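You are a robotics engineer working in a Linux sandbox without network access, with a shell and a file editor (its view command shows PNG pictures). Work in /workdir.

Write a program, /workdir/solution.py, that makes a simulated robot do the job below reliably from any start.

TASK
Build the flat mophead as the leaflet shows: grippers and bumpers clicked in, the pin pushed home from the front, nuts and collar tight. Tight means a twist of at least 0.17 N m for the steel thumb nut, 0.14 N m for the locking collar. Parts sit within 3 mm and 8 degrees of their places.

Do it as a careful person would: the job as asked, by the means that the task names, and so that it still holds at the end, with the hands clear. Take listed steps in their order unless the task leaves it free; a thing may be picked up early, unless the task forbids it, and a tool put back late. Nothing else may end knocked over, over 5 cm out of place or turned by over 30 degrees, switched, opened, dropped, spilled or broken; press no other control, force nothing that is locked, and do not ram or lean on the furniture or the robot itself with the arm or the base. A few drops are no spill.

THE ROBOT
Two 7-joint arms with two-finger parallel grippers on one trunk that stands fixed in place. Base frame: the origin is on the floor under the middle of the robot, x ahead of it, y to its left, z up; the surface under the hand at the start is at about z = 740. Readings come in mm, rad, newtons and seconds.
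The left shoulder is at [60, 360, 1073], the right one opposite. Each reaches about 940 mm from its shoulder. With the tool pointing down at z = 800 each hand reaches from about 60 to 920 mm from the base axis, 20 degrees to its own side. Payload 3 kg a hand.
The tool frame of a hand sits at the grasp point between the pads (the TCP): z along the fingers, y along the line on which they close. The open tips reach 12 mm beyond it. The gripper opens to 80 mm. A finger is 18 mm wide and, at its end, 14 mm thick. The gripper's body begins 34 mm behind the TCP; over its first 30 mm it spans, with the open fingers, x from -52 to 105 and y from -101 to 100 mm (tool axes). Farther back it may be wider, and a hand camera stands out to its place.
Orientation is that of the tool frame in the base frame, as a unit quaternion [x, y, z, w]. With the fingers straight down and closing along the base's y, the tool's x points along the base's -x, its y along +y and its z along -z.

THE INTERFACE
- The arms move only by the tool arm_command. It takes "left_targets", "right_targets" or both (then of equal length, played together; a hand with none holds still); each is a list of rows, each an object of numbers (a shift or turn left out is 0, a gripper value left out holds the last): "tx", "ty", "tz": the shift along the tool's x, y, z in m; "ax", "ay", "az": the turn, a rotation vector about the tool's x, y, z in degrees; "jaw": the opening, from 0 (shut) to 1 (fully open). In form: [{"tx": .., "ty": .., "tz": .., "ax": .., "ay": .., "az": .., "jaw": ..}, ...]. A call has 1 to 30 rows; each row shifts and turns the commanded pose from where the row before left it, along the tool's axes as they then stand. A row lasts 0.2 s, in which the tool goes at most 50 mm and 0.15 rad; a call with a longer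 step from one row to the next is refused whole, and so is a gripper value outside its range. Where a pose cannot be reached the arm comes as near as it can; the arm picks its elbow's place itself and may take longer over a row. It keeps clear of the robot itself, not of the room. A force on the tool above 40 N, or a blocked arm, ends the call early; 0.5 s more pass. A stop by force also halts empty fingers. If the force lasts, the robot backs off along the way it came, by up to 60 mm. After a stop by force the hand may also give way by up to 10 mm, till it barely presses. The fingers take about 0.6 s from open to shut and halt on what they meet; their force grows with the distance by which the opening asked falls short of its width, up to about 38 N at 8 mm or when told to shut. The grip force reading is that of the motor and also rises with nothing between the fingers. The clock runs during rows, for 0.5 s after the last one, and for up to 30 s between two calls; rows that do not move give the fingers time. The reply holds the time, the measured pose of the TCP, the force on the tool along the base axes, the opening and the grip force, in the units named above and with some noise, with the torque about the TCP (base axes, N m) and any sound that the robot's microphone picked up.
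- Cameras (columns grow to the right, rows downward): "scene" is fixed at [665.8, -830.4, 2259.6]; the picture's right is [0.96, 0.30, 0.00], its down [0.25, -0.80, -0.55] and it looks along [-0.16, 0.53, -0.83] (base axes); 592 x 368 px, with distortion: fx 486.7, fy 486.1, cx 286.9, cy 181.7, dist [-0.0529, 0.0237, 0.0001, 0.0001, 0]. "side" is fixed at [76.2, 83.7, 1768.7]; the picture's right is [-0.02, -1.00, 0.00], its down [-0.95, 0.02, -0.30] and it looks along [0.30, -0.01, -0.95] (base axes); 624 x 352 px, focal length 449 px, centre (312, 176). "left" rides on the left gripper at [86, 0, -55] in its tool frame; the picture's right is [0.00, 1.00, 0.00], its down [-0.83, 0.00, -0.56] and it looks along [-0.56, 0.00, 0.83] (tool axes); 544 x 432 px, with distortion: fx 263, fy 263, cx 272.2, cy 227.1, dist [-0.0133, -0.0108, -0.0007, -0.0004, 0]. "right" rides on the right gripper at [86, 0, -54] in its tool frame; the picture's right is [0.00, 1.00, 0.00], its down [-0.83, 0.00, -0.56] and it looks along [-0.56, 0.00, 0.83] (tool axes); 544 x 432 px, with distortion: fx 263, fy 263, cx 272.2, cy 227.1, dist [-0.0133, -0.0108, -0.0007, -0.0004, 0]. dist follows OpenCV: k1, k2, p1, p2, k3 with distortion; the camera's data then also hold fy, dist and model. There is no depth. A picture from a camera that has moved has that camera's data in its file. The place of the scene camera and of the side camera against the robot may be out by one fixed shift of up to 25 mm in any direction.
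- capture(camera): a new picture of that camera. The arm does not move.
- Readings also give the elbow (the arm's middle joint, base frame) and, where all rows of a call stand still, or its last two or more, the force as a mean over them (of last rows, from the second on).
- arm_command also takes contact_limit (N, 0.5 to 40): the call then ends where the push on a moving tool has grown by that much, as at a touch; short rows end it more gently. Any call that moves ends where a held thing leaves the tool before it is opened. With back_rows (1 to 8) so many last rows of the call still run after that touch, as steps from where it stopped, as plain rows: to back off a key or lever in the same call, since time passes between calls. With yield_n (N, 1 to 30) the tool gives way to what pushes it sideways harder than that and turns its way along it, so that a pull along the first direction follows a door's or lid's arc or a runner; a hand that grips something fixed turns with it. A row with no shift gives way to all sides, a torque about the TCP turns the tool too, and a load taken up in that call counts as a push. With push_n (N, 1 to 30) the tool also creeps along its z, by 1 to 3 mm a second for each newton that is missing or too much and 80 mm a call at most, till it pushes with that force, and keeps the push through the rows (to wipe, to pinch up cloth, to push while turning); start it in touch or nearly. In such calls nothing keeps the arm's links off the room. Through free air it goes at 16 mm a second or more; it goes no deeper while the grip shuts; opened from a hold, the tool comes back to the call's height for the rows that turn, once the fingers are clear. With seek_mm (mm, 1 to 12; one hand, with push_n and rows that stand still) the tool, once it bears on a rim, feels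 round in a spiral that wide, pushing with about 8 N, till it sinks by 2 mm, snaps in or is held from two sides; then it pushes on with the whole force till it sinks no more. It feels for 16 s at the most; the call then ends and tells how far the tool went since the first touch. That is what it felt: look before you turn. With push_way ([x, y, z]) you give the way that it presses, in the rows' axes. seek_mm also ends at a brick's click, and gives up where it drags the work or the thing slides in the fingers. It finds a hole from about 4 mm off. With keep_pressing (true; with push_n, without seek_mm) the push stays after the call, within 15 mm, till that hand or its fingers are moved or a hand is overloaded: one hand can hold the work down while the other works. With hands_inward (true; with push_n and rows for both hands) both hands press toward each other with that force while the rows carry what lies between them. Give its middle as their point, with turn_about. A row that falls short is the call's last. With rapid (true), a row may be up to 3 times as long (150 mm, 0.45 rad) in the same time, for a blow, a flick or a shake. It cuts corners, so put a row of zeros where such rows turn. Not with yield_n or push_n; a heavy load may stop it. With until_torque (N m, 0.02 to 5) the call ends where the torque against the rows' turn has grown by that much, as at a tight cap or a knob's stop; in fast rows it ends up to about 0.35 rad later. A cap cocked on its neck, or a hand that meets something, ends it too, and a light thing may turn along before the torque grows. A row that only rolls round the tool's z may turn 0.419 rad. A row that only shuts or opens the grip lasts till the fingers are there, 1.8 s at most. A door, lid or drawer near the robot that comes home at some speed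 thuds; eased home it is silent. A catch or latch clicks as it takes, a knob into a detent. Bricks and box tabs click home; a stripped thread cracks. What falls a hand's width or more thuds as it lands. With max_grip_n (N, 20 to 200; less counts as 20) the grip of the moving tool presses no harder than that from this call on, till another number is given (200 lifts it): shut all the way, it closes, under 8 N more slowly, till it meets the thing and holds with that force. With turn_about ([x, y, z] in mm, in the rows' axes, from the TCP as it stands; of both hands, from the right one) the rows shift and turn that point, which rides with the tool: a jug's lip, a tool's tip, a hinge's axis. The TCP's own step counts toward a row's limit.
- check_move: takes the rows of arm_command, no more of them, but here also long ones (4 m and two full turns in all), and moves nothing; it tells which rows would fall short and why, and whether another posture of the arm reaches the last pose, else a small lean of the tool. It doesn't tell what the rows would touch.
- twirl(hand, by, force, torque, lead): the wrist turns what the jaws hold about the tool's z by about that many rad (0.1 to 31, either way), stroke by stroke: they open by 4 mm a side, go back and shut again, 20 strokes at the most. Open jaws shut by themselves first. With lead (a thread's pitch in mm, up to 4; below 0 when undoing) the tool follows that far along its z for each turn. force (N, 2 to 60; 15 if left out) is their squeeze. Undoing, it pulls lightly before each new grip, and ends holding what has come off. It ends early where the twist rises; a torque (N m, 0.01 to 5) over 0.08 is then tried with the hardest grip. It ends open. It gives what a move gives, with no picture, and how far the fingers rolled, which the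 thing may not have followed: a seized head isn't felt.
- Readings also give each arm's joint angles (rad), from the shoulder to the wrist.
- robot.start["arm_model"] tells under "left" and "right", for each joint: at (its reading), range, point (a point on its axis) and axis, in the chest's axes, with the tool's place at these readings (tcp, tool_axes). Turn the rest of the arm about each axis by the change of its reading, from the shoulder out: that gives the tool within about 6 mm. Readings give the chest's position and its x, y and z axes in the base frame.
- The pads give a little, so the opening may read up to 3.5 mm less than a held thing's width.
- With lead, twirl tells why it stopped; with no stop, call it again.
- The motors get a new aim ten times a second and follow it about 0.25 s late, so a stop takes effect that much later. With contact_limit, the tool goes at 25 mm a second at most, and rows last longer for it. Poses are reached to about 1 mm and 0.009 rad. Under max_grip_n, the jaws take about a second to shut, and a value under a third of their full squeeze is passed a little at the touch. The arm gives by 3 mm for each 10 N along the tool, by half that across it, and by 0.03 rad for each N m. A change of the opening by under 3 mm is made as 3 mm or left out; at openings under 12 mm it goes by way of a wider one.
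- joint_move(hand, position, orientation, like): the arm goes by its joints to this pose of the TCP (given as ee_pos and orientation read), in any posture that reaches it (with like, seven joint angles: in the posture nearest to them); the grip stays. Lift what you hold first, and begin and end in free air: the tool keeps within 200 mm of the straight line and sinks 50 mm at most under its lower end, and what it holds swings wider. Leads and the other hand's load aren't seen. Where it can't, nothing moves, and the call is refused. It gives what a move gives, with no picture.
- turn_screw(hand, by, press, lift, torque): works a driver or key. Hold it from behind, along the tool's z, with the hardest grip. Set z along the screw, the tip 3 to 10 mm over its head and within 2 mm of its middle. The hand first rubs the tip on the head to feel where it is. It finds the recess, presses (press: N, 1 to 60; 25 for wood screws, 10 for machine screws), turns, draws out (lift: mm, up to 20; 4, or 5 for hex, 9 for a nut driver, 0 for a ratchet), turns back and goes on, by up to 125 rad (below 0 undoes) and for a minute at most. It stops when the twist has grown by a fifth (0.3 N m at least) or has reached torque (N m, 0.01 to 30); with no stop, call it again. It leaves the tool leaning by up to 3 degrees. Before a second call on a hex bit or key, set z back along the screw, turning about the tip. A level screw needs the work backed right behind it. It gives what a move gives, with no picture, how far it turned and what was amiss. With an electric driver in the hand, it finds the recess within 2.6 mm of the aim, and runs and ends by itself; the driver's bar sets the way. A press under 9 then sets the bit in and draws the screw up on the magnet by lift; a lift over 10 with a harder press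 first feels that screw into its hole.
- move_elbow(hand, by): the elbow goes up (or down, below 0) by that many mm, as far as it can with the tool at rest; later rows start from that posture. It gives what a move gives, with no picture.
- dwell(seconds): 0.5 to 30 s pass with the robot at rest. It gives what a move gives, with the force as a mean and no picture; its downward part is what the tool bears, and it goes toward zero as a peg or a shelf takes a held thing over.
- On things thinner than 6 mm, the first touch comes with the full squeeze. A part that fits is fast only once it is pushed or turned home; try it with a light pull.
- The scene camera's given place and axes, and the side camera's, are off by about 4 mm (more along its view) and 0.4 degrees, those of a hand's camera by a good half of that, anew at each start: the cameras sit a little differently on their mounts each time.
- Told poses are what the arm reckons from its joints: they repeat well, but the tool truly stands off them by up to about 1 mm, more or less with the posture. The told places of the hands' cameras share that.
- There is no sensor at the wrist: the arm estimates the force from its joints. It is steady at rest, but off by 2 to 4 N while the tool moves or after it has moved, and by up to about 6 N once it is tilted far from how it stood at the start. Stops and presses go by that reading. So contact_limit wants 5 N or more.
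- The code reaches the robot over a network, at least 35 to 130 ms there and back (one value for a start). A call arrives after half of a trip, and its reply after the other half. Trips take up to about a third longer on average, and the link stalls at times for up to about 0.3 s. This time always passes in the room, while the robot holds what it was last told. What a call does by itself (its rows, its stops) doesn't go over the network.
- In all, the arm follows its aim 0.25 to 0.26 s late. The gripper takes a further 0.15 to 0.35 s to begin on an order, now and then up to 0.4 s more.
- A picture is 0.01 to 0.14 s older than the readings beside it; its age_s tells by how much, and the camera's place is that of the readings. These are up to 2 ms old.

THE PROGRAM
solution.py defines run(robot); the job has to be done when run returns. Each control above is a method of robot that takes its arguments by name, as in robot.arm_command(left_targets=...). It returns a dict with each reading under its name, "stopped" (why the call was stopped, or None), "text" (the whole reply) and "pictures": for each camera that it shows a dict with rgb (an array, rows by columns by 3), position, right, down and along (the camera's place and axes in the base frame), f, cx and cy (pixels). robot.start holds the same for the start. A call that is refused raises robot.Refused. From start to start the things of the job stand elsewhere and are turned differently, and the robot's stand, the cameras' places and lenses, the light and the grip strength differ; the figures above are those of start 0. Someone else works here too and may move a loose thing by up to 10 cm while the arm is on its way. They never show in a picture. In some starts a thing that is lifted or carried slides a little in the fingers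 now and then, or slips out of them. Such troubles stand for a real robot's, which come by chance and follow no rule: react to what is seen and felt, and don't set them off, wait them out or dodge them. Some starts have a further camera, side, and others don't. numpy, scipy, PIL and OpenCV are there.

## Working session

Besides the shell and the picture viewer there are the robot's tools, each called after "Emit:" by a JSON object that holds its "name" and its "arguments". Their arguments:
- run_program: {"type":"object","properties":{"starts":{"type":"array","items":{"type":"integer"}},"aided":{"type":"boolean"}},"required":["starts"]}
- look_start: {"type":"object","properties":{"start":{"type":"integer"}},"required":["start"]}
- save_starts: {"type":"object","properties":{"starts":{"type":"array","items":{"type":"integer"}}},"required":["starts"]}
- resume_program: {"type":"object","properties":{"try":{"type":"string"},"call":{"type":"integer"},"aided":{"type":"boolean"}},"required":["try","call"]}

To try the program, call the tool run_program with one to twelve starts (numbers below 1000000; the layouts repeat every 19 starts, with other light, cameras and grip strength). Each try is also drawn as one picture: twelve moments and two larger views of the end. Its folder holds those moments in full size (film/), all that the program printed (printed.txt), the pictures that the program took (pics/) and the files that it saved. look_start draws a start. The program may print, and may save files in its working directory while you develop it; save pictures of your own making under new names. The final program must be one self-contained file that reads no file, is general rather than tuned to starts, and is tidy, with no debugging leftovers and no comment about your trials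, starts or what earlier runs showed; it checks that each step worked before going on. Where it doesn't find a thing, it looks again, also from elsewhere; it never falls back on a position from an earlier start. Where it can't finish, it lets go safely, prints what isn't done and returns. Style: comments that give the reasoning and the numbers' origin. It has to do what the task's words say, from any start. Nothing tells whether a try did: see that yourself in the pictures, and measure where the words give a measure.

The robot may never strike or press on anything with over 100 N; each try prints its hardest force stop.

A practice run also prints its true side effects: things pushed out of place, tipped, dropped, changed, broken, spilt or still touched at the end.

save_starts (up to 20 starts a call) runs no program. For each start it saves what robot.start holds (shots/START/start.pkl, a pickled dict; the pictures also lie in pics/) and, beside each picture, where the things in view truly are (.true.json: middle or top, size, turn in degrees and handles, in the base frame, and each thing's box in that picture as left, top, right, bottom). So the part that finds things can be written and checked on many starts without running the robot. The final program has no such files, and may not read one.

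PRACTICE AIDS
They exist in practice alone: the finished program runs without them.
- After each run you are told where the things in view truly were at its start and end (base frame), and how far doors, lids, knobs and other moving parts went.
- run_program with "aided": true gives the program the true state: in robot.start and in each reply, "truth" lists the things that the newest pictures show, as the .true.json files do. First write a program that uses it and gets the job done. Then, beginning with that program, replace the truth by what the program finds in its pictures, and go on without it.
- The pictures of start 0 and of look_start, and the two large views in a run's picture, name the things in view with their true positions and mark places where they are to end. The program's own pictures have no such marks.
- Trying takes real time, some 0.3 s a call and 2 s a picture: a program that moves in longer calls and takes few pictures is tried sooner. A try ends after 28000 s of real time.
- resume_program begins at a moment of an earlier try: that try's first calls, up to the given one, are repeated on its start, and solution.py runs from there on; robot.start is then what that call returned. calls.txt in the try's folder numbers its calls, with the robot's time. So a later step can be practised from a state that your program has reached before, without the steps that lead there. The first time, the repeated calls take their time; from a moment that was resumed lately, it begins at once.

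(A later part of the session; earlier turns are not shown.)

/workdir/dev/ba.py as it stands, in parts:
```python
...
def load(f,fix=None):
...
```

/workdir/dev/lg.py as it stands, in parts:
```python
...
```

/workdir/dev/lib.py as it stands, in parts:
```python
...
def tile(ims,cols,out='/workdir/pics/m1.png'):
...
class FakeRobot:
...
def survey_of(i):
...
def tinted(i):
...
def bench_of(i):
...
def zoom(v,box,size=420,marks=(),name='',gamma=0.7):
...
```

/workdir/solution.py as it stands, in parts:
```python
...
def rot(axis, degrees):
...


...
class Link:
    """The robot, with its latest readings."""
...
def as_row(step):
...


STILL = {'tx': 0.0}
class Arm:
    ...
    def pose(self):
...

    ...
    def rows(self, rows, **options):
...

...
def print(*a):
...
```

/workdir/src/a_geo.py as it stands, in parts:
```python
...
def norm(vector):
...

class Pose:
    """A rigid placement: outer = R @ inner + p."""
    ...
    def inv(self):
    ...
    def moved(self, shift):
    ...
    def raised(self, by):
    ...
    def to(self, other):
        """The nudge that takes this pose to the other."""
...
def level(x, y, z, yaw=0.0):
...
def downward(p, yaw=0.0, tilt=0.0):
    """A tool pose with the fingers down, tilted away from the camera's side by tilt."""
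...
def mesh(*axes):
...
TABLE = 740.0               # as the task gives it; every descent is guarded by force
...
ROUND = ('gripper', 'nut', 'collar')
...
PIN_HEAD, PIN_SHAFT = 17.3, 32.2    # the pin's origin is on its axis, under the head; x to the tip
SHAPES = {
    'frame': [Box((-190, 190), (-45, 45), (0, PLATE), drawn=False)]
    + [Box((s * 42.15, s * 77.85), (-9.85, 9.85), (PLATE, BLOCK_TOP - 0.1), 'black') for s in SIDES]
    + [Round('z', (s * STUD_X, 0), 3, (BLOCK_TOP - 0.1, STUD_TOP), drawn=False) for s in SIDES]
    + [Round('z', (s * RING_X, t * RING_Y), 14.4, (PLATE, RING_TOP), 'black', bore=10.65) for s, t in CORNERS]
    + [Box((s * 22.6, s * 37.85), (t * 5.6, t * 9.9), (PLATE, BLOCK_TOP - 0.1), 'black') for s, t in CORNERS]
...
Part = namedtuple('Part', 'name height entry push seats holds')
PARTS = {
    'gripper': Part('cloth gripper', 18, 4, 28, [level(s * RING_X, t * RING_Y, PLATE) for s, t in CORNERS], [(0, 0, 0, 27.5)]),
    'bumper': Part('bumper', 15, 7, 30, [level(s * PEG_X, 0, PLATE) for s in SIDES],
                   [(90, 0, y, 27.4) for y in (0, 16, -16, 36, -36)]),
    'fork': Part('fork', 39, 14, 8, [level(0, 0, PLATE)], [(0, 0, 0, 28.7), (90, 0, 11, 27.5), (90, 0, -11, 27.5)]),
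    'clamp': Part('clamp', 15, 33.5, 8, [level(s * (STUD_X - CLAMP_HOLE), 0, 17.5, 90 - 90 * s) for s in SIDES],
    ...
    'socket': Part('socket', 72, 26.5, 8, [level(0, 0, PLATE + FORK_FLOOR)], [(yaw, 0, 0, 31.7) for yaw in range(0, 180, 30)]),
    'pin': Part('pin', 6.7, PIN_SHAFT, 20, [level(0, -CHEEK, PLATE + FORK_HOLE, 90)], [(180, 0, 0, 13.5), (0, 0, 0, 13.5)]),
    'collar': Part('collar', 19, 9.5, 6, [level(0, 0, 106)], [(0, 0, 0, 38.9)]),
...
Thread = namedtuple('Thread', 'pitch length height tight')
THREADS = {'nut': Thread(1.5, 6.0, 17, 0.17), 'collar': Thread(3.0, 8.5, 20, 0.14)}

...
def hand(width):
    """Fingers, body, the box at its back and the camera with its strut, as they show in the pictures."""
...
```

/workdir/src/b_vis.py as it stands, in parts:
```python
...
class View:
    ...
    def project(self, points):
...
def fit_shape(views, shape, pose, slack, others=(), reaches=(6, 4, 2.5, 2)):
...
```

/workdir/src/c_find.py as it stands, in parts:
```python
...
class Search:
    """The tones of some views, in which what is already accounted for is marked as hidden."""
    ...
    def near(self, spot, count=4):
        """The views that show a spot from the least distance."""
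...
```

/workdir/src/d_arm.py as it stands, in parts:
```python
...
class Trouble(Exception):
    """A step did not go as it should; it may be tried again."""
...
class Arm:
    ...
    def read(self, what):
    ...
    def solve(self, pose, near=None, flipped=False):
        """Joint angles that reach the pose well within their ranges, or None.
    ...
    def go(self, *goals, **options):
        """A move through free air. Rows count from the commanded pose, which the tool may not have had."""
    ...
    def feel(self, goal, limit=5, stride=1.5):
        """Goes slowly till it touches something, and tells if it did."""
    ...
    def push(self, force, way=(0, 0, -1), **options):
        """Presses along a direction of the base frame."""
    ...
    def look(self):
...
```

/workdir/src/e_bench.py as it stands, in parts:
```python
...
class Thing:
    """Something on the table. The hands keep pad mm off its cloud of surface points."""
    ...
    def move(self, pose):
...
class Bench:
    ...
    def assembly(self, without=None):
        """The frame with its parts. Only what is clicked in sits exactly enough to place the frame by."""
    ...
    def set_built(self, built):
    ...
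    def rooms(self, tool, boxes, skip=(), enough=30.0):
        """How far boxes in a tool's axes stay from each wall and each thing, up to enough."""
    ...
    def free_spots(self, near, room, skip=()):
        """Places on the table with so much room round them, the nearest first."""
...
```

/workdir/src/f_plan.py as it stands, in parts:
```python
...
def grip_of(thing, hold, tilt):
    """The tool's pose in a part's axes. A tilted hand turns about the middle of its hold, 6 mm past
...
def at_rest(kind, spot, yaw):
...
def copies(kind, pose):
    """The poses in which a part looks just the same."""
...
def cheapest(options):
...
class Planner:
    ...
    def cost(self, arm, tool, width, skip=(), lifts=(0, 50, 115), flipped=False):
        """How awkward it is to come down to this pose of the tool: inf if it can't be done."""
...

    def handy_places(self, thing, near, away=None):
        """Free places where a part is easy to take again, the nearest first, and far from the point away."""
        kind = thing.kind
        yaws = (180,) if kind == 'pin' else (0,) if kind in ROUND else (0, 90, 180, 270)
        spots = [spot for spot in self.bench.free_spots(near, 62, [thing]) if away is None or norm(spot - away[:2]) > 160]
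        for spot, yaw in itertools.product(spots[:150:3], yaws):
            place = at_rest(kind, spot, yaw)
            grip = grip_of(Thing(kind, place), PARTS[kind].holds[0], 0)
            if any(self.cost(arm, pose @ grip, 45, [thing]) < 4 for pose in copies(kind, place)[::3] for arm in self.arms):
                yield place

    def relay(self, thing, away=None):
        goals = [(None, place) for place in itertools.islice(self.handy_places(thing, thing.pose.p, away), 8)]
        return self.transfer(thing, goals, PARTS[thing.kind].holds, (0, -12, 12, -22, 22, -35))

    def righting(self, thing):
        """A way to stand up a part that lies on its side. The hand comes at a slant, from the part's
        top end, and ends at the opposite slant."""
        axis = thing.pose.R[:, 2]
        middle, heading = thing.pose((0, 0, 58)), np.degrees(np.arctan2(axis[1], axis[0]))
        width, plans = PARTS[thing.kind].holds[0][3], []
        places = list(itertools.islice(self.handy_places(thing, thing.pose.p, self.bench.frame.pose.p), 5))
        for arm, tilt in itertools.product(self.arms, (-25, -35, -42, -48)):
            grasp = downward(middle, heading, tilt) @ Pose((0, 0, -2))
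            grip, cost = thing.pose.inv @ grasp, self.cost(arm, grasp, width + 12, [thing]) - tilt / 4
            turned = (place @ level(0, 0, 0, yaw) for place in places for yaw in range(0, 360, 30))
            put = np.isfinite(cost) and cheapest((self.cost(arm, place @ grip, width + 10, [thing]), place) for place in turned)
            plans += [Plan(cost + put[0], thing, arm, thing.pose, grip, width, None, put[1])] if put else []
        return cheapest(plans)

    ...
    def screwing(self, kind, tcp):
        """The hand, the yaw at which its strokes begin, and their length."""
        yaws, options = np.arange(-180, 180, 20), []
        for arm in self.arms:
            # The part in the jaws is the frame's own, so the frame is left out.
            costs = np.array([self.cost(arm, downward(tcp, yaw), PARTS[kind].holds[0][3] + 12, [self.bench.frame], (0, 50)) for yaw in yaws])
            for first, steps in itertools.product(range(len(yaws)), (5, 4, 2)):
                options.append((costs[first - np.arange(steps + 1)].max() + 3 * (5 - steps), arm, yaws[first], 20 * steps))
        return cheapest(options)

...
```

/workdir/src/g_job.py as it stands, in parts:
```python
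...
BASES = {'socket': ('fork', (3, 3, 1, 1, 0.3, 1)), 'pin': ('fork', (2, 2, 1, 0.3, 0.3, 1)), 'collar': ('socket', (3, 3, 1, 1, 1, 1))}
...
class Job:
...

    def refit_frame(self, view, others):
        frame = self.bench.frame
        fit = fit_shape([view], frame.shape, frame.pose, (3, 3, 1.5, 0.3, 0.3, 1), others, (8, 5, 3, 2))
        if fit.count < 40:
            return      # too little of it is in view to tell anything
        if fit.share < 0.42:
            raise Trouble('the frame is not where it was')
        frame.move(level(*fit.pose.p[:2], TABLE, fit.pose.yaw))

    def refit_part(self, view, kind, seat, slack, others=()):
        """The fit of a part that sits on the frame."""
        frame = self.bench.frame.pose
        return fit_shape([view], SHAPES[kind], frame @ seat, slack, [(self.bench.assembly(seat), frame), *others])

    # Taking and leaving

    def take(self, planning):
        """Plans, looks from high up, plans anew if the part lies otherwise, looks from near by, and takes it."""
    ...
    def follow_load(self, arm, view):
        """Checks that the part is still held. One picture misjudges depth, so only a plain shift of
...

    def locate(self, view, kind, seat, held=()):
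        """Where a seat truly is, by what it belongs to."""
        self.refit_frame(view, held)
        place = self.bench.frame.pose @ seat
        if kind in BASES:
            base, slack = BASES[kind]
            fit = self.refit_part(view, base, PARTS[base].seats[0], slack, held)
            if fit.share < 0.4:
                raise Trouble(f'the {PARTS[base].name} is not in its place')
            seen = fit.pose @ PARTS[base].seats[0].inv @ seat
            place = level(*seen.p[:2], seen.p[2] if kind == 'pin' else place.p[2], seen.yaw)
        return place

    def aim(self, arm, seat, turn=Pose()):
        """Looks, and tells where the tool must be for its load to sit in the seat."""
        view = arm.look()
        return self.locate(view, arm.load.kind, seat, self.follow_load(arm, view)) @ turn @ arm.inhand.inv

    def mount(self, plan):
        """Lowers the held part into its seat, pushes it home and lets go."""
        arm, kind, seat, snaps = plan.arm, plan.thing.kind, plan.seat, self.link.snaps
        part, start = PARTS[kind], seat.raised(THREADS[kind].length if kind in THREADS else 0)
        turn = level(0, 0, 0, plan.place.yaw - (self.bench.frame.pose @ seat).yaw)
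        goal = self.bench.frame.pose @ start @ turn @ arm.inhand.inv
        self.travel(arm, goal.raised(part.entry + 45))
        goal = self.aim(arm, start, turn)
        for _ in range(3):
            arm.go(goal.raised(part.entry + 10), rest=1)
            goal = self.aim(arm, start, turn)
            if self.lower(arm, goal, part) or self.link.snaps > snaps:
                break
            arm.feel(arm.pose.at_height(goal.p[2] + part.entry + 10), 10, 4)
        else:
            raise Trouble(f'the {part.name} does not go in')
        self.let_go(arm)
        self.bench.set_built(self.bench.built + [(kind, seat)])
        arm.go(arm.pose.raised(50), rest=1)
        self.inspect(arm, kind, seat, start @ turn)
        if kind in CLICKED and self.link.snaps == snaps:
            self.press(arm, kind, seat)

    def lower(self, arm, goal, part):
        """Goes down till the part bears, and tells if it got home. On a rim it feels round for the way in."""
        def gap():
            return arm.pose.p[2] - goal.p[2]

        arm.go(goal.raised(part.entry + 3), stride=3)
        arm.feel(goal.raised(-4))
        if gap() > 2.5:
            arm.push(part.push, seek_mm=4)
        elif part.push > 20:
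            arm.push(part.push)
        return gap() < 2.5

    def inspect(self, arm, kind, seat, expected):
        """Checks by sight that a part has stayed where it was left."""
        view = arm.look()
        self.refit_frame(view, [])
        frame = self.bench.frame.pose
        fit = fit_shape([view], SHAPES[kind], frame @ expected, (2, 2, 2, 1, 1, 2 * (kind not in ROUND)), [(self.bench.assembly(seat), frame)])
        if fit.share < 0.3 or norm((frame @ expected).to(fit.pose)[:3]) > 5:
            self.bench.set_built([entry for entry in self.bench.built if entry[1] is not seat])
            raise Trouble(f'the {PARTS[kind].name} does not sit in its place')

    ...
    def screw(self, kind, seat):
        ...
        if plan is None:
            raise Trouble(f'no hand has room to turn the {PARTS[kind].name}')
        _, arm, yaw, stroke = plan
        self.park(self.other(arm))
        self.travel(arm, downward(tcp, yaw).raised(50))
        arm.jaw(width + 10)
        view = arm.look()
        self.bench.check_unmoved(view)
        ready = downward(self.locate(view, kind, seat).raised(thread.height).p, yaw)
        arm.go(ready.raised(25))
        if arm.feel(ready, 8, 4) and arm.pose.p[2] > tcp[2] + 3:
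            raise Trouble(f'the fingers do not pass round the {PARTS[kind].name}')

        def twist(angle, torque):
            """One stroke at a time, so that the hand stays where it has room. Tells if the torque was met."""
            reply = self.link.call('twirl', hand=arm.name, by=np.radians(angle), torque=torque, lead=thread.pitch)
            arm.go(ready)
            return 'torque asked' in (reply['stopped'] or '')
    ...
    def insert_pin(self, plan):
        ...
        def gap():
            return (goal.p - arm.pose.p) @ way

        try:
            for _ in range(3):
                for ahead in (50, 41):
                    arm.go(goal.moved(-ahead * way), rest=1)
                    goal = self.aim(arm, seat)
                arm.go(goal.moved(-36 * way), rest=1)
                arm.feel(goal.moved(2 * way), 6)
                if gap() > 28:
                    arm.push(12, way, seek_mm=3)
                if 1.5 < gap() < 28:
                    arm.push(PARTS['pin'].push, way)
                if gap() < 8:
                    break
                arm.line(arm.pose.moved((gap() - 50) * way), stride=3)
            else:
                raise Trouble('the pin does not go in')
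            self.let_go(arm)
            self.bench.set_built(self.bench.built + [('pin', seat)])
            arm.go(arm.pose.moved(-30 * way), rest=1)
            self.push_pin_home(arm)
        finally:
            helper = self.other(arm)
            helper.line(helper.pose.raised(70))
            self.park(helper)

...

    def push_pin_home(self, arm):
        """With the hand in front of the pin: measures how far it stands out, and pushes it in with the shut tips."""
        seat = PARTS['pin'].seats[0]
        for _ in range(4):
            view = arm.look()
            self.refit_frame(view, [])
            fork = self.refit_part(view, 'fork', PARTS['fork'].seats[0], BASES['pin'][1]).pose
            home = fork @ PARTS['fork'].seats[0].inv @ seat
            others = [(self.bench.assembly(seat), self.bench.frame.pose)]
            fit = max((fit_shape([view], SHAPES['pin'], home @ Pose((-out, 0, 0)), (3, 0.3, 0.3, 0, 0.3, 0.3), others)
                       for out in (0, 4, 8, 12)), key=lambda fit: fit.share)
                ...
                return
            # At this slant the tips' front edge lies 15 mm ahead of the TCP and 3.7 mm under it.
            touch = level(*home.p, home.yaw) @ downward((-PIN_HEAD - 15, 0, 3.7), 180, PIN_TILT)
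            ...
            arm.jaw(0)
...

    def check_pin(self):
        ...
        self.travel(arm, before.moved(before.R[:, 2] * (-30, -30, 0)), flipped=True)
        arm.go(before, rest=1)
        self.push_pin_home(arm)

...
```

```bash
cd /workdir && python3 dev/lg.py 30 314 332 "" 330 | cut -c1-330 | grep -v travel; python3 dev/lg.py 30 388 401 "" 300 | grep -v travel; python3 dev/lg.py 30 20 225 "seek|push_n|inspect|refit_frame" 200 | cut -c1-200
```

```text
316 FIT sight_load held (501.5 71.2 852.5 93.7 0.4) 0.85 n 86 d [-0.22 0 0.28 0.16 -0.49 0.01]
316 FIT refit_frame frame (503.7 7.7 738.0 -86.7 0.2) 0.93 n 162 d [ 0.14 -0.98 -2.02 -0.04 -0.15 -0.16]
317 mount R 2 (499.4 71.4 817.7 93.2 0.5) F[-0.1 0.4 -0.2] Mz0.03 w23.8
318 FIT sight_load held (499.8 70.8 817.7 93.2 0.7) 0.89 n 83 d [ 0.26 0.01 -0.06 0.12 -0.14 0 ]
318 FIT refit_frame frame (504.4 8.5 738.2 -86.4 0.1) 0.88 n 86 d [-0.67 0.7 -1.75 -0.02 -0.09 0.34]
319 lower R 3 (499.5 71.7 811.2 93.6 0.1) F[0.4 0.5 0.6] Mz0.13 w23.8
320 lower R 12 {cl: 5} (499.3 72.1 805.8 93.6 0.1) F[0.5 0.4 1.2] Mz0.13 w23.8 STOP5 touch
321 lower R 8 {push_n: 6 seek_mm: 4} (493.4 65.5 795.6 90.4 0.3) F[ 1.5 -1.7 7.1] Mz-0.06 w23.4 the right tool went since the first touch: [-6.0 -7.0 -0.5]
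322 let_go R 1 (493.4 65.5 795.5 90.4 0.3) F[0 0.3 0.9] Mz-0.05 w33.7
323 mount R 3 (493.0 64.9 841.8 91.0 0.3) F[ 0.2 0.6 -0.4] Mz0.08 w33.7
324 mount R 2 (493.0 66.2 845.7 90.0 0.3) F[-0.1 0.3 -0.9] Mz-0.09 w33.7
325 FIT refit_frame frame (499.4 0.6 737.8 -85.5 0.1) 0.95 n 225 d [ 7.53 -5.44 -2.17 -0.02 0.07 0.88]
325 FIT inspect nut (494.6 63.9 780.1 94.5 0.6) 0.94 n 85 d [-0.52 -0.17 -0.44 0.23 -0.52 0 ]
326 park R 1 (493.0 66.1 845.5 90.0 0.3) F[ 0 0.2 -0.9] Mz-0.09 w33.7
327 park R J (439.8 -370.1 1035.1 0.1 19.9) F[ 0.3 0.3 -0.1] Mz0.14 w33.7
330 screw L 1 (495.4 63.8 840.8 -20.1 0.1) F[-1.7 0.9 2.6] Mz0.09 w33.7
331 FIT refit_frame frame (498.5 2.0 739.1 -85.4 0.2) 0.91 n 417 d [-1.48 -0.8 -0.94 0.24 0.02 0.05]
332 screw L 1 (492.7 66.6 817.0 -20.1 0.1) F[-1.2 -0.3 1.7] Mz0.09 w33.7
388 take L 3 (658.9 -36.7 842.0 -0.5 0.1) F[-0.7 0.2 2.5] Mz0.2 w43.9
389 take L 8 {cl: 8} (658.8 -36.4 810.8 -1.0 0.1) F[-2.4 0.3 2.7] Mz0.22 w43.9
390 grip L 1 (658.8 -36.4 811.0 -1.0 0.1) F[-2.5 0.1 3.1] Mz0.21 w31.7
391 FIT grip socket (659.0 -36.6 739.7 -0.1 0.0) 0.89 n 95 d [ 0.44 0.36 -0.32 0 0 0.58]
391 FIT sight_load held (658.8 -36.2 811.5 -1.3 0.4) 0.92 n 144 d [ 0.28 0.23 -0.36 0.31 -0.06 0.31]
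392 take L 2 (658.8 -36.7 860.6 -1.0 0.2) F[-1.2 -1.4 0.6] Mz0.06 w31.7
394 FIT sight_load held (496.6 3.4 911.6 -86.0 0.3) 0.92 n 143 d [ 0.51 -0.04 -0.3 -0.03 -0.55 0.18]
394 FIT refit_frame frame (496.4 3.7 740.0 -85.1 0.0) 0.00 n 0 d [-0.9 0 -0.01 0 0 -0.07]
394 FIT refit_part fork (497.0 2.9 749.6 -84.9 0.3) 0.97 n 88 d [-0.07 0.53 -0.37 0.26 0 0.15]
395 mount L 2 (496.7 2.5 876.4 -85.9 0.1) F[-2.8 0.1 0.5] Mz0.08 w31.7
396 FIT sight_load held (496.7 3.2 876.4 -86.1 0.3) 0.87 n 144 d [ 0.23 -0.02 -0.02 0.03 -0.39 0.29]
396 FIT refit_frame frame (496.4 3.5 740.0 -85.0 0.0) 0.50 n 14 d [-0.78 0 -0.01 0 0 0.05]
396 FIT refit_part fork (496.7 2.9 749.4 -85.1 0.0) 0.89 n 71 d [-0.12 0.24 -0.59 0.02 0 -0.03]
397 lower L 3 (497.2 3.2 869.6 -85.9 0.1) F[-1.9 0.5 2.6] Mz0.27 w31.7
398 lower L 23 {cl: 5} (497.4 2.3 839.1 -86.2 0.2) F[-1.8 0 2.7] Mz0.24 w31.7 STOP23 touch
399 let_go L 1 (497.4 2.3 839.0 -86.2 0.2) F[-1.8 0 2.4] Mz0.22 w41.6
400 mount L 3 (496.9 2.5 889.2 -86.2 0.1) F[-2.4 0.1 0.8] Mz0.06 w41.6
401 FIT refit_frame frame (496.2 3.4 739.0 -85.0 0.0) 0.92 n 158 d [-0.63 -0.26 -0.96 -0.01 -0.02 0.05]
401 FIT inspect socket (497.0 3.2 767.9 -83.1 0.2) 0.83 n 96 d [ 0.26 0.74 -0.63 0.01 0.19 1.91]
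401 STEP (pin 1)
401 PLAN pin (pin (26.2) right grasp (400.9 -42.9 755.6 24.7 0.0) w 13.5 seat (0.0 -14.4 44.0 90.0 0.0) tool (373.1 -157.4 754.5 0.0 1.6))
32 FIT refit_frame frame (500.1 7.8 739.2 -86.3 0.1) 0.97 n 338 d [ 0.02 1.75 -0.8 -0.02 0.05 -0.02]
34 FIT refit_frame frame (500.1 7.7 739.4 -86.3 0.3) 0.94 n 265 d [ 0.12 -0.02 -0.56 -0.23 0.13 0.01]
37 lower L 8 {push_n: 28 seek_mm: 4} (515.8 133.3 767.8 -41.5 0.4) F[-0.8 -0.4 2. ] Mz-0.11 w27.4 the left tool went since the first touch: [-0.7 1.1 -4.3] | heard: snap | STOP8 it sank and bears agai
40 FIT refit_frame frame (500.3 7.8 739.4 -86.4 0.1) 0.96 n 326 d [-0.1 0.21 -0.64 -0.1 0.02 -0.09]
40 FIT inspect gripper (515.9 133.7 749.5 -41.4 0.2) 1.00 n 37 d [-0.86 0.07 -0.46 -0.14 -0.14 0 ]
54 FIT refit_frame frame (500.1 7.5 739.3 -86.4 0.1) 0.96 n 165 d [ 0.26 -0.14 -0.66 -0.05 0.03 -0.01]
56 FIT refit_frame frame (500.4 7.7 739.2 -86.4 0.1) 0.97 n 91 d [-0.17 0.24 -0.78 -0.03 0.06 -0.01]
59 lower L 8 {push_n: 28 seek_mm: 4} (468.2 129.8 768.8 -41.5 0.4) F[-0.6 -1. 0 ] Mz-0.04 w27.4 the left tool went since the first touch: [-1.1 0.7 -3.6] | heard: snap | STOP8 it sank and bears again 
62 FIT refit_frame frame (500.1 7.7 739.0 -86.4 0.2) 0.97 n 163 d [ 0.01 -0.28 -0.96 0.12 -0.11 0.02]
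62 FIT inspect gripper (468.0 130.3 749.0 -41.4 0.1) 1.00 n 37 d [-0.54 -0.01 -1.03 -0.1 -0.04 0 ]
78 FIT refit_frame frame (500.6 6.2 738.9 -86.3 0.3) 0.97 n 338 d [ 1.53 0.45 -1.09 -0.2 -0.27 0.11]
80 FIT refit_frame frame (500.8 6.1 738.8 -86.3 0.4) 0.93 n 280 d [ 0.13 0.19 -1.25 -0.31 -0.31 0 ]
83 lower R 8 {push_n: 28} (531.7 -116.4 768.3 48.9 0.1) F[-10.8 -6.8 29.8] Mz0.23 w27.7 heard: snap
87 FIT refit_frame frame (501.0 6.3 738.7 -86.2 0.4) 0.91 n 310 d [-0.27 0.18 -1.33 -0.31 -0.22 0.06]
87 FIT inspect gripper (532.7 -116.4 748.9 48.8 0.1) 1.00 n 36 d [-0.67 -0.12 -1.05 0.07 -0.11 0 ]
104 FIT refit_frame frame (500.3 7.7 739.4 -86.3 0.2) 0.97 n 296 d [-1.41 -0.58 -0.61 -0.21 0.01 -0.05]
106 FIT refit_frame frame (500.6 8.0 739.8 -86.3 0.4) 0.91 n 342 d [-0.24 0.25 -0.2 -0.36 0.19 0.04]
109 lower L 8 {push_n: 28} (484.7 -117.6 767.1 -131.1 0.1) F[-9.9 8.9 27.6] Mz0.11 w27.7 heard: snap
114 FIT refit_frame frame (500.7 7.9 739.5 -86.3 0.3) 0.95 n 294 d [ 0.11 0.16 -0.47 0.16 0.25 -0.01]
114 FIT inspect gripper (485.2 -117.0 749.3 -131.3 0.2) 1.00 n 39 d [-0.54 -0.03 -0.65 -0.14 -0.06 0 ]
130 FIT refit_frame frame (500.1 6.9 739.7 -86.3 0.4) 0.96 n 158 d [ 0.94 -0.7 -0.33 -0.06 0.4 0 ]
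132 FIT refit_frame frame (500.6 6.7 739.6 -86.2 0.3) 0.94 n 118 d [ 0.19 0.47 -0.4 0.05 0.34 0.08]
135 lower R 8 {push_n: 30} (512.1 -168.9 764.5 3.8 0.5) F[-9.1 -4.1 28.5] Mz0.2 w27.4 heard: snap
139 FIT refit_frame frame (500.5 6.8 739.5 -86.2 0.3) 0.97 n 234 d [-0.06 -0.11 -0.46 0.11 0.23 -0.02]
139 FIT inspect bumper (511.9 -168.9 749.0 -86.1 0.1) 0.99 n 136 d [ 0.09 -0.15 -0.97 -0.06 -0.03 0.08]
154 FIT refit_frame frame (500.8 7.7 739.7 -86.3 0.4) 0.97 n 155 d [-0.87 0.44 -0.32 0.07 -0.37 -0.07]
156 FIT refit_frame frame (500.7 8.0 739.8 -86.4 0.4) 0.94 n 122 d [-0.3 -0.11 -0.21 0.18 -0.34 -0.1 ]
159 lower L 8 {push_n: 30} (489.5 183.2 764.9 4.4 0.2) F[-8.8 3.6 30.8] Mz0.14 w27.1 heard: snap
163 FIT refit_frame frame (500.6 11.1 739.4 -86.3 0.2) 0.95 n 242 d [-3.14 0.08 -0.58 0.21 -0.06 0.13]
163 FIT inspect bumper (489.0 186.8 749.5 -85.9 0.1) 0.98 n 146 d [-0.03 -0.12 -0.52 -0.02 -0.07 0.31]
177 FIT refit_frame frame (500.7 11.4 739.6 -86.3 0.1) 0.99 n 150 d [-0.32 0.07 -0.38 0.04 0.13 -0.07]
179 FIT refit_frame frame (500.5 11.2 739.8 -86.4 0.2) 0.95 n 285 d [ 0.19 -0.15 -0.25 -0.11 0.1 -0.07]
184 FIT refit_frame frame (500.5 11.3 739.8 -86.4 0.2) 0.84 n 394 d [-0.02 0.03 -0.17 -0.03 0.17 0 ]
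184 FIT inspect fork (500.9 10.7 749.3 -86.7 0.2) 0.84 n 174 d [ 0.58 0.28 -0.74 -0.17 -0.06 -0.25]
197 FIT refit_frame frame (500.7 11.3 739.5 -86.4 0.1) 0.90 n 147 d [ 0.02 0.16 -0.5 0.08 0.12 -0.03]
199 FIT refit_frame frame (500.6 11.1 739.7 -86.3 0.1) 0.83 n 133 d [ 0.14 -0.1 -0.29 -0.05 0.12 0.15]
204 FIT refit_frame frame (500.6 11.2 739.4 -86.4 0.1) 0.80 n 280 d [-0.05 -0.03 -0.58 0.02 -0.08 -0.08]
204 FIT inspect clamp (503.6 -40.6 756.9 -85.8 0.2) 0.84 n 70 d [ 0.31 -0.24 -0.6 0.07 -0.21 0.54]
218 FIT refit_frame frame (501.6 10.8 739.4 -86.5 0.0) 0.82 n 93 d [ 0.45 0.95 -0.61 0.01 -0.05 -0.14]
220 FIT refit_frame frame (502.0 11.0 738.8 -86.2 0.4) 0.95 n 73 d [-0.21 0.47 -1.19 0.1 -0.35 0.29]
223 lower R 8 {push_n: 8 seek_mm: 4} (497.8 61.8 772.1 94.0 0.5) F[ 0.1 -0.1 1.1] Mz0.06 w28.4 the right tool went since the first touch: [-0.7 -0.4 -26.1] | STOP8 it sank and bears again or is held f
```

```bash
cd /workdir && cat > dev/x1.py <<'EOF'
def run(robot):
    link=Link(robot); R=Arm(link,'right'); L=Arm(link,'left')
    way=rot('z',4.8)[:,0]; p0=R.pose.p
    def truth():
        t=robot.capture(camera='right')['truth']; t=t.get('things',t) if isinstance(t,dict) else t
        return [(x['name'][-5:],x['centre'][:2],x['yaw']) for x in t if x['name'] in ('bare mop frame','swivel fork','pivot pin')]
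    print(R.pose,R.force,truth())
    for k in range(12):
        R.rows([as_row(np.r_[R.pose.R.T@way*1.5,0,0,0]),STILL,STILL])
        print(k,round((R.pose.p-p0)@way,1),R.force,L.force,truth() if k%2 else '')
EOF
cat src/[a-g]_*.py dev/x1.py > solution.py
```

```text
(no output)
```

Emit:
{"name": "resume_program", "arguments": {"try": "runs/030_start11", "call": 442, "aided": true}}

```text
start 11: the program ran to its end; ended at 1028 s after 19 calls; force stops 0; side effects: head grip is still touched; head pin is still touched; picture: runs/031_start11/film.png
truly, at the start (base frame, mm): bare mop frame middle [500.0, 8.0, 766.0], turned -86.0 degrees; saddle clamp middle [613.0, 186.0, 748.0], turned 28.0 degrees; saddle clamp middle [605.0, 82.0, 748.0], turned -60.0 degrees; swivel fork middle [552.0, 406.0, 762.0], turned 141.0 degrees; pole socket middle [658.0, -37.0, 788.0], turned -1.0 degrees; pivot pin middle [388.0, -49.0, 747.0], turned 113.0 degrees; cloth gripper middle [377.0, 309.0, 747.0], turned 91.0 degrees; cloth gripper middle [393.0, 174.0, 747.0], turned 121.0 degrees; cloth gripper middle [456.0, 340.0, 747.0], turned 116.0 degrees; cloth gripper middle [454.0, 268.0, 747.0], turned 112.0 degrees; end bumper middle [600.0, 313.0, 748.0], turned -91.0 degrees; steel thumb nut middle [400.0, -122.0, 747.0], turned 97.0 degrees; end bumper middle [625.0, -303.0, 748.0], turned -105.0 degrees; steel thumb nut middle [416.0, -343.0, 747.0], turned 142.0 degrees; locking collar middle [654.0, -103.0, 751.0], turned 97.0 degrees; pin rest middle [392.0, 10.0, 747.0], turned -90.0 degrees
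truly, at the end (base frame, mm): bare mop frame middle [499.0, 2.0, 766.0], turned -85.0 degrees; saddle clamp middle [503.0, -49.0, 766.0], turned -85.0 degrees; saddle clamp middle [494.0, 54.0, 766.0], turned 95.0 degrees; swivel fork middle [500.0, 3.0, 773.0], turned 95.0 degrees; pole socket middle [503.0, 3.0, 817.0], turned -85.0 degrees; pivot pin middle [494.0, 3.0, 785.0], turned -85.0 degrees; cloth gripper middle [487.0, -124.0, 758.0], turned 21.0 degrees; cloth gripper middle [534.0, -119.0, 758.0], turned 65.0 degrees; cloth gripper middle [464.0, 123.0, 758.0], turned 106.0 degrees; cloth gripper middle [512.0, 128.0, 758.0], turned 128.0 degrees; end bumper middle [483.0, 177.0, 758.0], turned -84.0 degrees; steel thumb nut middle [505.0, -62.0, 781.0], turned 99.0 degrees; end bumper middle [515.0, -173.0, 758.0], turned -85.0 degrees; steel thumb nut middle [493.0, 66.0, 781.0], turned 175.0 degrees; locking collar middle [654.0, -103.0, 751.0], turned 97.0 degrees; pin rest middle [392.0, 10.0, 747.0], turned -90.0 degrees
(457.4, -1.2, 790.7; yaw -174.7, lean 47.4) [-1.   1.4 -0.7] [('frame', [497.0, 2.0], -85.0), (' fork', [498.0, 3.0], 95.0), ('t pin', [482.0, 2.0], -85.0)]
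0 0.5 [-3.8  0.4 -0.3] [-7.9  3.8 28.8] 
1 0.8 [-5.4  1.3  0.1] [-7.1  3.3 27.7] [('frame', [497.0, 2.0], -85.0), (' fork', [498.0, 3.0], 95.0), ('t pin', [483.0, 2.0], -85.0)]
2 5.4 [-1.3  1.4  0.3] [-7.8  2.4 30. ] 
3 6.3 [-1.7  1.4 -0.4] [-7.6  2.1 30.3] [('frame', [497.0, 2.0], -85.0), (' fork', [497.0, 3.0], 95.0), ('t pin', [488.0, 2.0], -85.0)]
4 7.9 [-1.6  1.3 -0.4] [-7.8  1.9 30.1] 
5 8.9 [-2.7  1.1 -0.5] [-7.3  1.9 30.2] [('frame', [497.0, 2.0], -85.0), (' fork', [498.0, 3.0], 95.0), ('t pin', [491.0, 2.0], -85.0)]
6 9.7 [-5.   0.2 -0.4] [-6.8  1.7 29.7] 
7 10.0 [-6.9  0.3 -0.2] [-6.3  1.8 29.3] [('frame', [497.0, 2.0], -85.0), (' fork', [499.0, 3.0], 95.0), ('t pin', [492.0, 3.0], -85.0)]
8 10.3 [-10.4   0.1   2.2] [-5.8  4.4 29. ] 
9 10.6 [-11.6  -1.7   1.3] [-5.6  4.4 29.4] [('frame', [498.0, 2.0], -85.0), (' fork', [499.0, 3.0], 95.0), ('t pin', [492.0, 3.0], -85.0)]
10 11.4 [-14.2  -2.3   4.4] [-3.9  2.4 29.3] 
11 11.9 [-15.1  -2.8   4.5] [-3.2  2.5 29.5] [('frame', [499.0, 2.0], -85.0), (' fork', [500.0, 3.0], 95.0), ('t pin', [494.0, 3.0], -85.0)]
```

```bash
cd /workdir && cat > dev/ed.py <<'EOF'
def sub(path, old, new):
    s=open(path).read()
    assert s.count(old)==1, (s.count(old), path, old)
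    open(path,'w').write(s.replace(old,new))
def between(path, first, last, new):
    s=open(path).read()
    assert s.count(first)==1, (s.count(first), first)
    a=s.index(first); b=s.index(last,a)
    open(path,'w').write(s[:a]+new+s[b:])
A,B,C,D,E,F,G=[f'/workdir/src/{n}.py' for n in ('a_geo','b_vis','c_find','d_arm','e_bench','f_plan','g_job')]
EOF
python3 - <<'EOF'
exec(open('/workdir/dev/ed.py').read())
sub(A,"Thread(1.5, 6.0, 17, 0.17)","Thread(1.0, 6.0, 17, 0.17)")
sub(F,"itertools.product(range(len(yaws)), (5, 4, 2)):","itertools.product(range(len(yaws)), (8, 6, 4, 2)):")
sub(F,"+ 3 * (5 - steps), arm","+ 3 * (8 - steps), arm")
between(G,"    def refit_frame(self, view, others):","    def refit_part(",'''    def refit_frame(self, view, others):
        """The frame is loose, and work on it shifts it by a few mm."""
        frame = self.bench.frame

        def fit_from(*shift):
            return fit_shape([view], frame.shape, frame.pose @ level(*shift), (3, 3, 1.5, 0.3, 0.3, 1), others, (8, 5, 3, 2))

        fit = fit_from(0, 0, 0)
        if fit.count < 40:
            return      # too little of it is in view to tell anything
        if fit.share < 0.6:
            fit = max((fit_from(*shift) for shift in mesh((-8, 0, 8), (-8, 0, 8), [0], (-2.5, 0, 2.5))), key=lambda fit: fit.share)
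        if fit.share < 0.5:
            raise Trouble('the frame is not where it was')
        frame.move(level(*fit.pose.p[:2], TABLE, fit.pose.yaw))

''')
between(G,"        arm.go(goal.raised(part.entry + 3), stride=3)","    def inspect(",'''        arm.go(goal.raised(part.entry + 3), stride=3)
        arm.feel(goal.raised(-4))
        if gap() > 2.5:
            # A part that has only caught on a chamfer goes on; a search would then drag the frame about.
            arm.push(8)
        if gap() > 2.5:
            arm.push(part.push, seek_mm=4)
        elif part.push > 20:
            arm.push(part.push)
        return gap() < 2.5

''')
between(G,'''    def locate(self, view, kind, seat, held=()):''',"    def mount(",'''    def aim(self, arm, seat, turn=Pose()):
        """Looks, and tells where the tool must be for its load to sit in the seat."""
        view, kind = arm.look(), arm.load.kind
        held = self.follow_load(arm, view)
        self.refit_frame(view, held)
        place = self.bench.frame.pose @ seat
        if kind in BASES:
            base, slack = BASES[kind]
            fit = self.refit_part(view, base, PARTS[base].seats[0], slack, held)
            if fit.share < 0.4:
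                raise Trouble(f'the {PARTS[base].name} is not in its place')
            seen = fit.pose @ PARTS[base].seats[0].inv @ seat
            place = level(*seen.p[:2], seen.p[2] if kind == 'pin' else place.p[2], seen.yaw)
        return place @ turn @ arm.inhand.inv

''')
sub(G,'''    def refit_part(self, view, kind, seat, slack, others=()):
        """The fit of a part that sits on the frame."""
        frame = self.bench.frame.pose
        return fit_shape([view], SHAPES[kind], frame @ seat, slack, [(self.bench.assembly(seat), frame), *others])
''','''    def refit_part(self, view, kind, seat, slack, others=(), offsets=(Pose(),)):
        """The best fit of a part that sits on the frame, at one of the offsets from its seat."""
        frame = self.bench.frame.pose
        others = [(self.bench.assembly(seat), frame), *others]
        return max((fit_shape([view], SHAPES[kind], frame @ seat @ offset, slack, others) for offset in offsets), key=lambda fit: fit.share)
''')
sub(G,'''        ready = downward(self.locate(view, kind, seat).raised(thread.height).p, yaw)
''','''        self.refit_frame(view, [])
        fit = self.refit_part(view, kind, seat, (2, 2, 1, 0, 0, 0), offsets=[level(0, 0, up) for up in np.linspace(0, thread.length, 3)])
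        if fit.share < 0.5:
            raise Trouble(f'the {PARTS[kind].name} is not on its thread')
        ready = downward((*fit.pose.p[:2], tcp[2]), yaw)
''')
between(G,"                arm.feel(goal.moved(2 * way), 6)","                if gap() < 8:",'''                arm.feel(goal.moved(2 * way), 6)
                if gap() > 28:
                    arm.push(12, way, seek_mm=3)
                if gap() < 28:
                    # It catches as it enters the rear cheek. The held frame stands 14 N.
                    arm.feel(goal.moved(4 * way), 13, 1)
''')
sub(G,"            self.push_pin_home(arm)\n        finally:","            self.push_pin_home(arm, 0)\n        finally:")
between(G,"    def push_pin_home(self, arm):","            # At this slant the tips",'''    def push_pin_home(self, arm, least):
        """With the hand in front of the pin: pushes it in with the shut tips, so many times at least
        and till it is seen to be home. The pictures put its head up to 1.5 mm too far out."""
        seat = PARTS['pin'].seats[0]
        for pushes in range(4):
            view = arm.look()
            self.refit_frame(view, [])
            fork = self.refit_part(view, 'fork', PARTS['fork'].seats[0], BASES['pin'][1]).pose
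            home = fork @ PARTS['fork'].seats[0].inv @ seat
            fit = self.refit_part(view, 'pin', seat, (3, 1, 1, 0, 0.3, 0.3), offsets=[Pose((-out, 0, 0)) for out in (0, 4, 8, 12)])
            out = -home.to(fit.pose)[0]
            if fit.share > 0.4 and out < 2.5 and pushes >= least:
                return
''')
sub(G,"        arm.go(before, rest=1)\n        self.push_pin_home(arm)","        arm.go(before, rest=1)\n        self.push_pin_home(arm, 1)")
sub(A,"Part('pin', 6.7, PIN_SHAFT, 20,","Part('pin', 6.7, PIN_SHAFT, 13,")
sub(G,"arm.feel(goal.moved(4 * way), 13, 1)","arm.feel(goal.moved(4 * way), PARTS['pin'].push, 1)")
EOF
cat dev/w2.py; cat dev/w3.py; ls /tmp/bench*.pkl | wc -l
```

```text
exec(open('/workdir/dev/lib.py').read())
import time
def tilt_of(P): return round(np.degrees(np.arcsin(-P.R[2,0])))
def tell(p):
    off=norm(p.grip((0,0,6))[:2])
    return f'{p.thing.kind[:2]}{p.arm.name[0].upper()}{p.cost:.0f}'+(f'/t{tilt_of(p.start@p.grip)}' if tilt_of(p.start@p.grip) else '')+(f'/o{off:.0f}' if off>9 else '')+('/w' if p.width>50 else '')
for i in eval(sys.argv[1]):
    B=bench_of(i); link=Link(FakeRobot(i)); arms=[Arm(link,n) for n in('left','right')]; P=Planner(B,arms); t0=time.time(); out=[]
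    r=P.freeing_pin()
    if r: out.append('FREE:'+tell(r)+f'->{r.place.p[0]:.0f},{r.place.p[1]:.0f}'); r.thing.move(r.place)
    for kind,part in PARTS.items():
        for _ in part.seats:
            moved=[]
            for _ in range(4):
                p=P.next_move(kind,moved)
                if not p or p.seat is not None: break
                out.append('RELAY:'+tell(p)+f'->{p.place.p[0]:.0f},{p.place.p[1]:.0f}'); p.thing.move(p.place); moved.append(p.thing)
            if not p: out.append(f'{kind}:NONE'); B.loose.remove([t for t in B.loose if t.kind==kind][0]); B.set_built(B.built+[(kind,B.open_seats(kind)[0])]); continue
            out.append(tell(p))
            B.loose.remove(p.thing); B.set_built(B.built+[(kind,p.seat)])
    print(i,round(time.time()-t0),' '.join(out),flush=True)
exec(open('/workdir/dev/lib.py').read())
for i,kind,upto in eval(sys.argv[1]):
    B=bench_of(i); link=Link(FakeRobot(i)); arms=[Arm(link,n) for n in('left','right')]; P=Planner(B,arms)
    order=list(PARTS)
    B.loose=[t for t in B.loose if order.index(t.kind)>=order.index(upto)]
    B.set_built([(k,s) for k in order[:order.index(upto)] for s in PARTS[k].seats])
    for t in [t for t in B.loose if t.kind==kind]:
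        print('==',i,kind,t.pose,'frame',B.frame.pose,[x.pose for x in B.fixed[1:]])
        names=['wall']*len(B.walls)+[x.kind for x in B.things]+['-']
        tools=[(tilt,t.pose@grip_of(t,h,tilt)) for tilt in (0,-22,22,-35) for h in PARTS[kind].holds]
        for tilt,tool in tools:
            r=np.minimum.reduce([B.rooms(tool.raised(l),hand(25),[t]) for l in (0,25,50)])
            s=f'  tilt {tilt} yaw {tool.yaw:.0f} '+' '.join(f'{n}:{x:.0f}' for n,x in zip(names,r) if x<8)
            for a in arms:
                qs=[a.solve(tool.raised(l)) for l in (0,50,115)]
                s+=f' | {a.name[0]} '+','.join('x' if q is None else f'{B.arm_room(a,q):.0f}' for q in qs)
            print(s)
19
```

```bash
cd /workdir && cat > dev/w6.py <<'EOF'
exec(open('/workdir/dev/lib.py').read())
i=14
B=bench_of(i); link=Link(FakeRobot(i)); arms=[Arm(link,n) for n in('left','right')]; P=Planner(B,arms)
print(B.frame.pose,B.fixed[0].pose,[(t.kind,t.pose) for t in B.loose if t.kind in('socket','nut','collar','pin')],[x.pose for x in B.fixed[1:]])
vs,T=survey_of(i); T=T.get('things',T) if isinstance(T,dict) else T
print([t for t in T if 'socket' in t['name'] or 'nut' in t['name']])
order=list(PARTS); upto='nut'
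B.loose=[t for t in B.loose if order.index(t.kind)>=order.index(upto)]
B.set_built([(k,s) for k in order[:order.index(upto)] for s in PARTS[k].seats])
thing=[t for t in B.loose if t.kind=='socket'][0]
axis = thing.pose.R[:, 2]; print(axis)
middle, heading = thing.pose((0, 0, 58)), np.degrees(np.arctan2(axis[1], axis[0]))
places = list(itertools.islice(P.handy_places(thing, thing.pose.p, B.frame.pose.p), 5)); print(places)
names=['wall']*len(B.walls)+[x.kind for x in B.things]+['-']
for arm, tilt in itertools.product(arms, (-25, -35, -42, -48,25,35,42,48)):
    grasp = downward(middle, heading+180*(tilt>0), tilt) @ Pose((0, 0, -2))
    grip=thing.pose.inv@grasp
    r=np.minimum.reduce([B.rooms(grasp.raised(l),hand(44),[thing]) for l in (0,25,50)])
    turned = [place @ level(0, 0, 0, yaw) for place in places for yaw in range(0, 360, 30)]
    put=cheapest((P.cost(arm, place @ grip, 42, [thing]), place) for place in turned)
    print(arm.name,tilt,grasp,P.cost(arm,grasp,44,[thing]),' '.join(f'{n}:{x:.0f}' for n,x in zip(names,r) if x<8),'low',min(grasp(b.corners)[:,2].min() for b in hand(44)[6:]).round(),[arm.solve(grasp.raised(l)) is not None for l in (0,50,115)],'put',put and (round(put[0]),put[1]@grip), (turned[0]@grip).lean if turned else None)
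s=Search(tinted(i)[0]); v=s.near(thing.pose((0,0,48)),2)
tile([zoom(x,np.r_[np.maximum(x.project(thing.pose((0,0,48)))-70,0),np.minimum(x.project(thing.pose((0,0,48)))+70,x.size)].astype(int),420) for x in v],2)
EOF
python3 dev/w6.py
```

```text
(652.8, 62.0, 740.0; yaw -95.5, lean 0.0) (862.5, 30.0, 740.0; yaw -88.5, lean 0.0) [('socket', (633.5, -179.5, 745.7; yaw -65.5, lean 72.7)), ('collar', (800.9, -16.7, 742.3; yaw 0.0, lean 0.0)), ('pin', (536.0, -46.7, 752.4; yaw 0.7, lean 4.2)), ('nut', (630.2, -289.2, 738.9; yaw -0.0, lean 0.0)), ('nut', (543.1, -183.9, 739.3; yaw -0.0, lean 0.0))] [(673.3, -192.5, 740.0; yaw 15.3, lean 0.0), (546.2, -55.0, 740.0; yaw 90.0, lean 0.0), (545.0, -31.2, 740.0; yaw -0.0, lean 0.0)]
[{'name': 'pole socket', 'centre': [588.0, -181.0, 761.0], 'size': [32.0, 32.0, 96.0], 'yaw': 93.0, 'tilt': 73, 'foot_top_z': [731.0, 790.0]}, {'name': 'steel thumb nut', 'centre': [543.0, -184.0, 747.0], 'size': [25.0, 25.0, 14.0], 'yaw': 113.0, 'tilt': 0, 'foot_top_z': [740.0, 754.0]}, {'name': 'steel thumb nut', 'centre': [630.0, -289.0, 747.0], 'size': [25.0, 25.0, 14.0], 'yaw': 60.0, 'tilt': 0, 'foot_top_z': [740.0, 754.0]}, {'name': 'socket stand', 'centre': [673.0, -195.0, 751.0], 'size': [60.0, 50.0, 22.0], 'yaw': -75.0, 'tilt': 0, 'foot_top_z': [740.0, 762.0]}]
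[-0.95 -0.03  0.3 ]
[(562.5, -257.5, 740.0; yaw -0.0, lean 0.0), (562.5, -257.5, 740.0; yaw 90.0, lean 0.0), (562.5, -257.5, 740.0; yaw 180.0, lean 0.0), (562.5, -257.5, 740.0; yaw -90.0, lean 0.0), (712.5, -282.5, 740.0; yaw -0.0, lean 0.0)]
left -25 (577.3, -181.3, 764.7; yaw -178.1, lean 25.0) 4.146358574350978  low 775.0 [True, True, True] put None 47.74479191235391
left -35 (577.0, -181.3, 764.5; yaw -178.1, lean 35.0) 4.002014238310331  low 764.0 [True, True, True] put None 37.74479191235388
left -42 (576.8, -181.3, 764.4; yaw -178.1, lean 42.0) 4.554824270745615  low 756.0 [True, True, True] put None 30.744791912353893
left -48 (576.6, -181.3, 764.2; yaw -178.1, lean 48.0) 9.088963251720429 nut:6 low 750.0 [True, True, True] put None 24.744791912353868
left 25 (577.3, -181.3, 764.7; yaw 1.9, lean 25.0) 4.677577273160682  low 760.0 [True, True, True] put None 47.74479191235389
left 35 (577.0, -181.3, 764.5; yaw 1.9, lean 35.0) inf  low 740.0 [True, True, True] put None 37.74479191235392
left 42 (576.8, -181.3, 764.4; yaw 1.9, lean 42.0) inf  low 726.0 [True, True, True] put None 30.744791912353893
left 48 (576.6, -181.3, 764.2; yaw 1.9, lean 48.0) inf  low 715.0 [False, False, True] put None 24.744791912353897
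right -25 (577.3, -181.3, 764.7; yaw -178.1, lean 25.0) inf  low 775.0 [True, False, True] put (1, (711.6, -283.7, 799.3; yaw 53.0, lean 47.7)) 47.74479191235391
right -35 (577.0, -181.3, 764.5; yaw -178.1, lean 35.0) inf  low 764.0 [False, True, True] put (0, (711.4, -283.0, 799.6; yaw 23.0, lean 37.7)) 37.74479191235388
right -42 (576.8, -181.3, 764.4; yaw -178.1, lean 42.0) inf  low 756.0 [False, True, True] put (0, (711.6, -282.9, 799.7; yaw 23.0, lean 30.7)) 30.744791912353893
right -48 (576.6, -181.3, 764.2; yaw -178.1, lean 48.0) inf nut:6 low 750.0 [False, True, True] put (0, (711.7, -282.8, 799.8; yaw 23.0, lean 24.7)) 24.744791912353868
right 25 (577.3, -181.3, 764.7; yaw 1.9, lean 25.0) inf  low 760.0 [True, False, True] put (0, (561.9, -256.1, 799.3; yaw 113.0, lean 47.7)) 47.74479191235389
right 35 (577.0, -181.3, 764.5; yaw 1.9, lean 35.0) inf  low 740.0 [False, True, False] put (0, (562.7, -256.3, 799.6; yaw 83.0, lean 37.7)) 37.74479191235392
right 42 (576.8, -181.3, 764.4; yaw 1.9, lean 42.0) inf  low 726.0 [False, False, False] put (0, (562.6, -256.5, 799.7; yaw 83.0, lean 30.7)) 30.744791912353893
right 48 (576.6, -181.3, 764.2; yaw 1.9, lean 48.0) inf  low 715.0 [False, False, False] put (0, (562.6, -256.7, 799.8; yaw 83.0, lean 24.7)) 24.744791912353897
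```

```bash
cd /workdir && python3 - <<'EOF'
exec(open('/workdir/dev/ed.py').read())
between(F,"    def handy_places(","    def relay(",'''    def handy_places(self, thing, arms, away=None):
        """Free places where a part is easy to take again, the nearest first, and far from the point away."""
        kind = thing.kind
        yaws = (180,) if kind == 'pin' else (0, 90, 180, 270) if kind == 'clamp' else (0,) if kind in ROUND else (0, 90)
        spots = [spot for spot in self.bench.free_spots(thing.pose.p, 62, [thing]) if away is None or norm(spot - away[:2]) > 160]
        for spot, yaw in itertools.product(spots[:240:3], yaws):
            place = at_rest(kind, spot, yaw)
            grip = grip_of(Thing(kind, place), PARTS[kind].holds[0], 0)
            if any(self.cost(arm, pose @ grip, 45, [thing]) < 4 for pose in copies(kind, place)[::3] for arm in arms):
                yield place

''')
sub(F,"itertools.islice(self.handy_places(thing, thing.pose.p, away), 8)]","itertools.islice(self.handy_places(thing, self.arms, away), 8)]")
sub(F,'''        places = list(itertools.islice(self.handy_places(thing, thing.pose.p, self.bench.frame.pose.p), 5))
''','''        places = {arm: list(itertools.islice(self.handy_places(thing, [arm], self.bench.frame.pose.p), 6)) for arm in self.arms}
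''')
sub(F,"for place in places for yaw in range(0, 360, 30))","for place in places[arm] for yaw in range(0, 360, 30))")
EOF
python3 dev/w2.py "[14,10,13,7,9,17]"
```

```text
14 18 grL5 grL5 grL7 grL7 buR16/o16 buL18/o16 foL1 clR1 RELAY:clL5/w->762,292 clL3 nuR5 nuR41/t12 RELAY:soL11/t-25->562,268 soL1 piL2 coR15/t12
10 10 FREE:piR1->462,-408 grL5 grL5 grL7 grL7 buR8 buL8 foL11/o11 clR1 clL9/o14 nuR5 nuR7 soL0 piR1 coL2
13 11 FREE:piR25/t-12->712,-182 grL5 grL5 grL8 grL8 buL8 buR18/o16 foL0 clR1 clL1 nuR5 nuR11 soR0 piR1 coR1
7 15 grL5 grL5 grL7 grL7 buL25 RELAY:buR28/o36->812,-235 buR8 foL0 clL2 clR25/o14 nuR5 nuR7 soR2 piR2 coR1
9 10 grL5 grL6 grL10 grL13 buL8 buR8 foL11/o11 clL3 RELAY:clL6/w->415,162 clL3 nuR5 nuR8 soR1 piL1 coL3
17 12 grL5 grL5 grL8 grL8 buR8 buL11 foL11/o11 clL3 RELAY:clL22/t12/w->760,90 clL2 nuR5 nuR7 soR0 piR1 coR1
```

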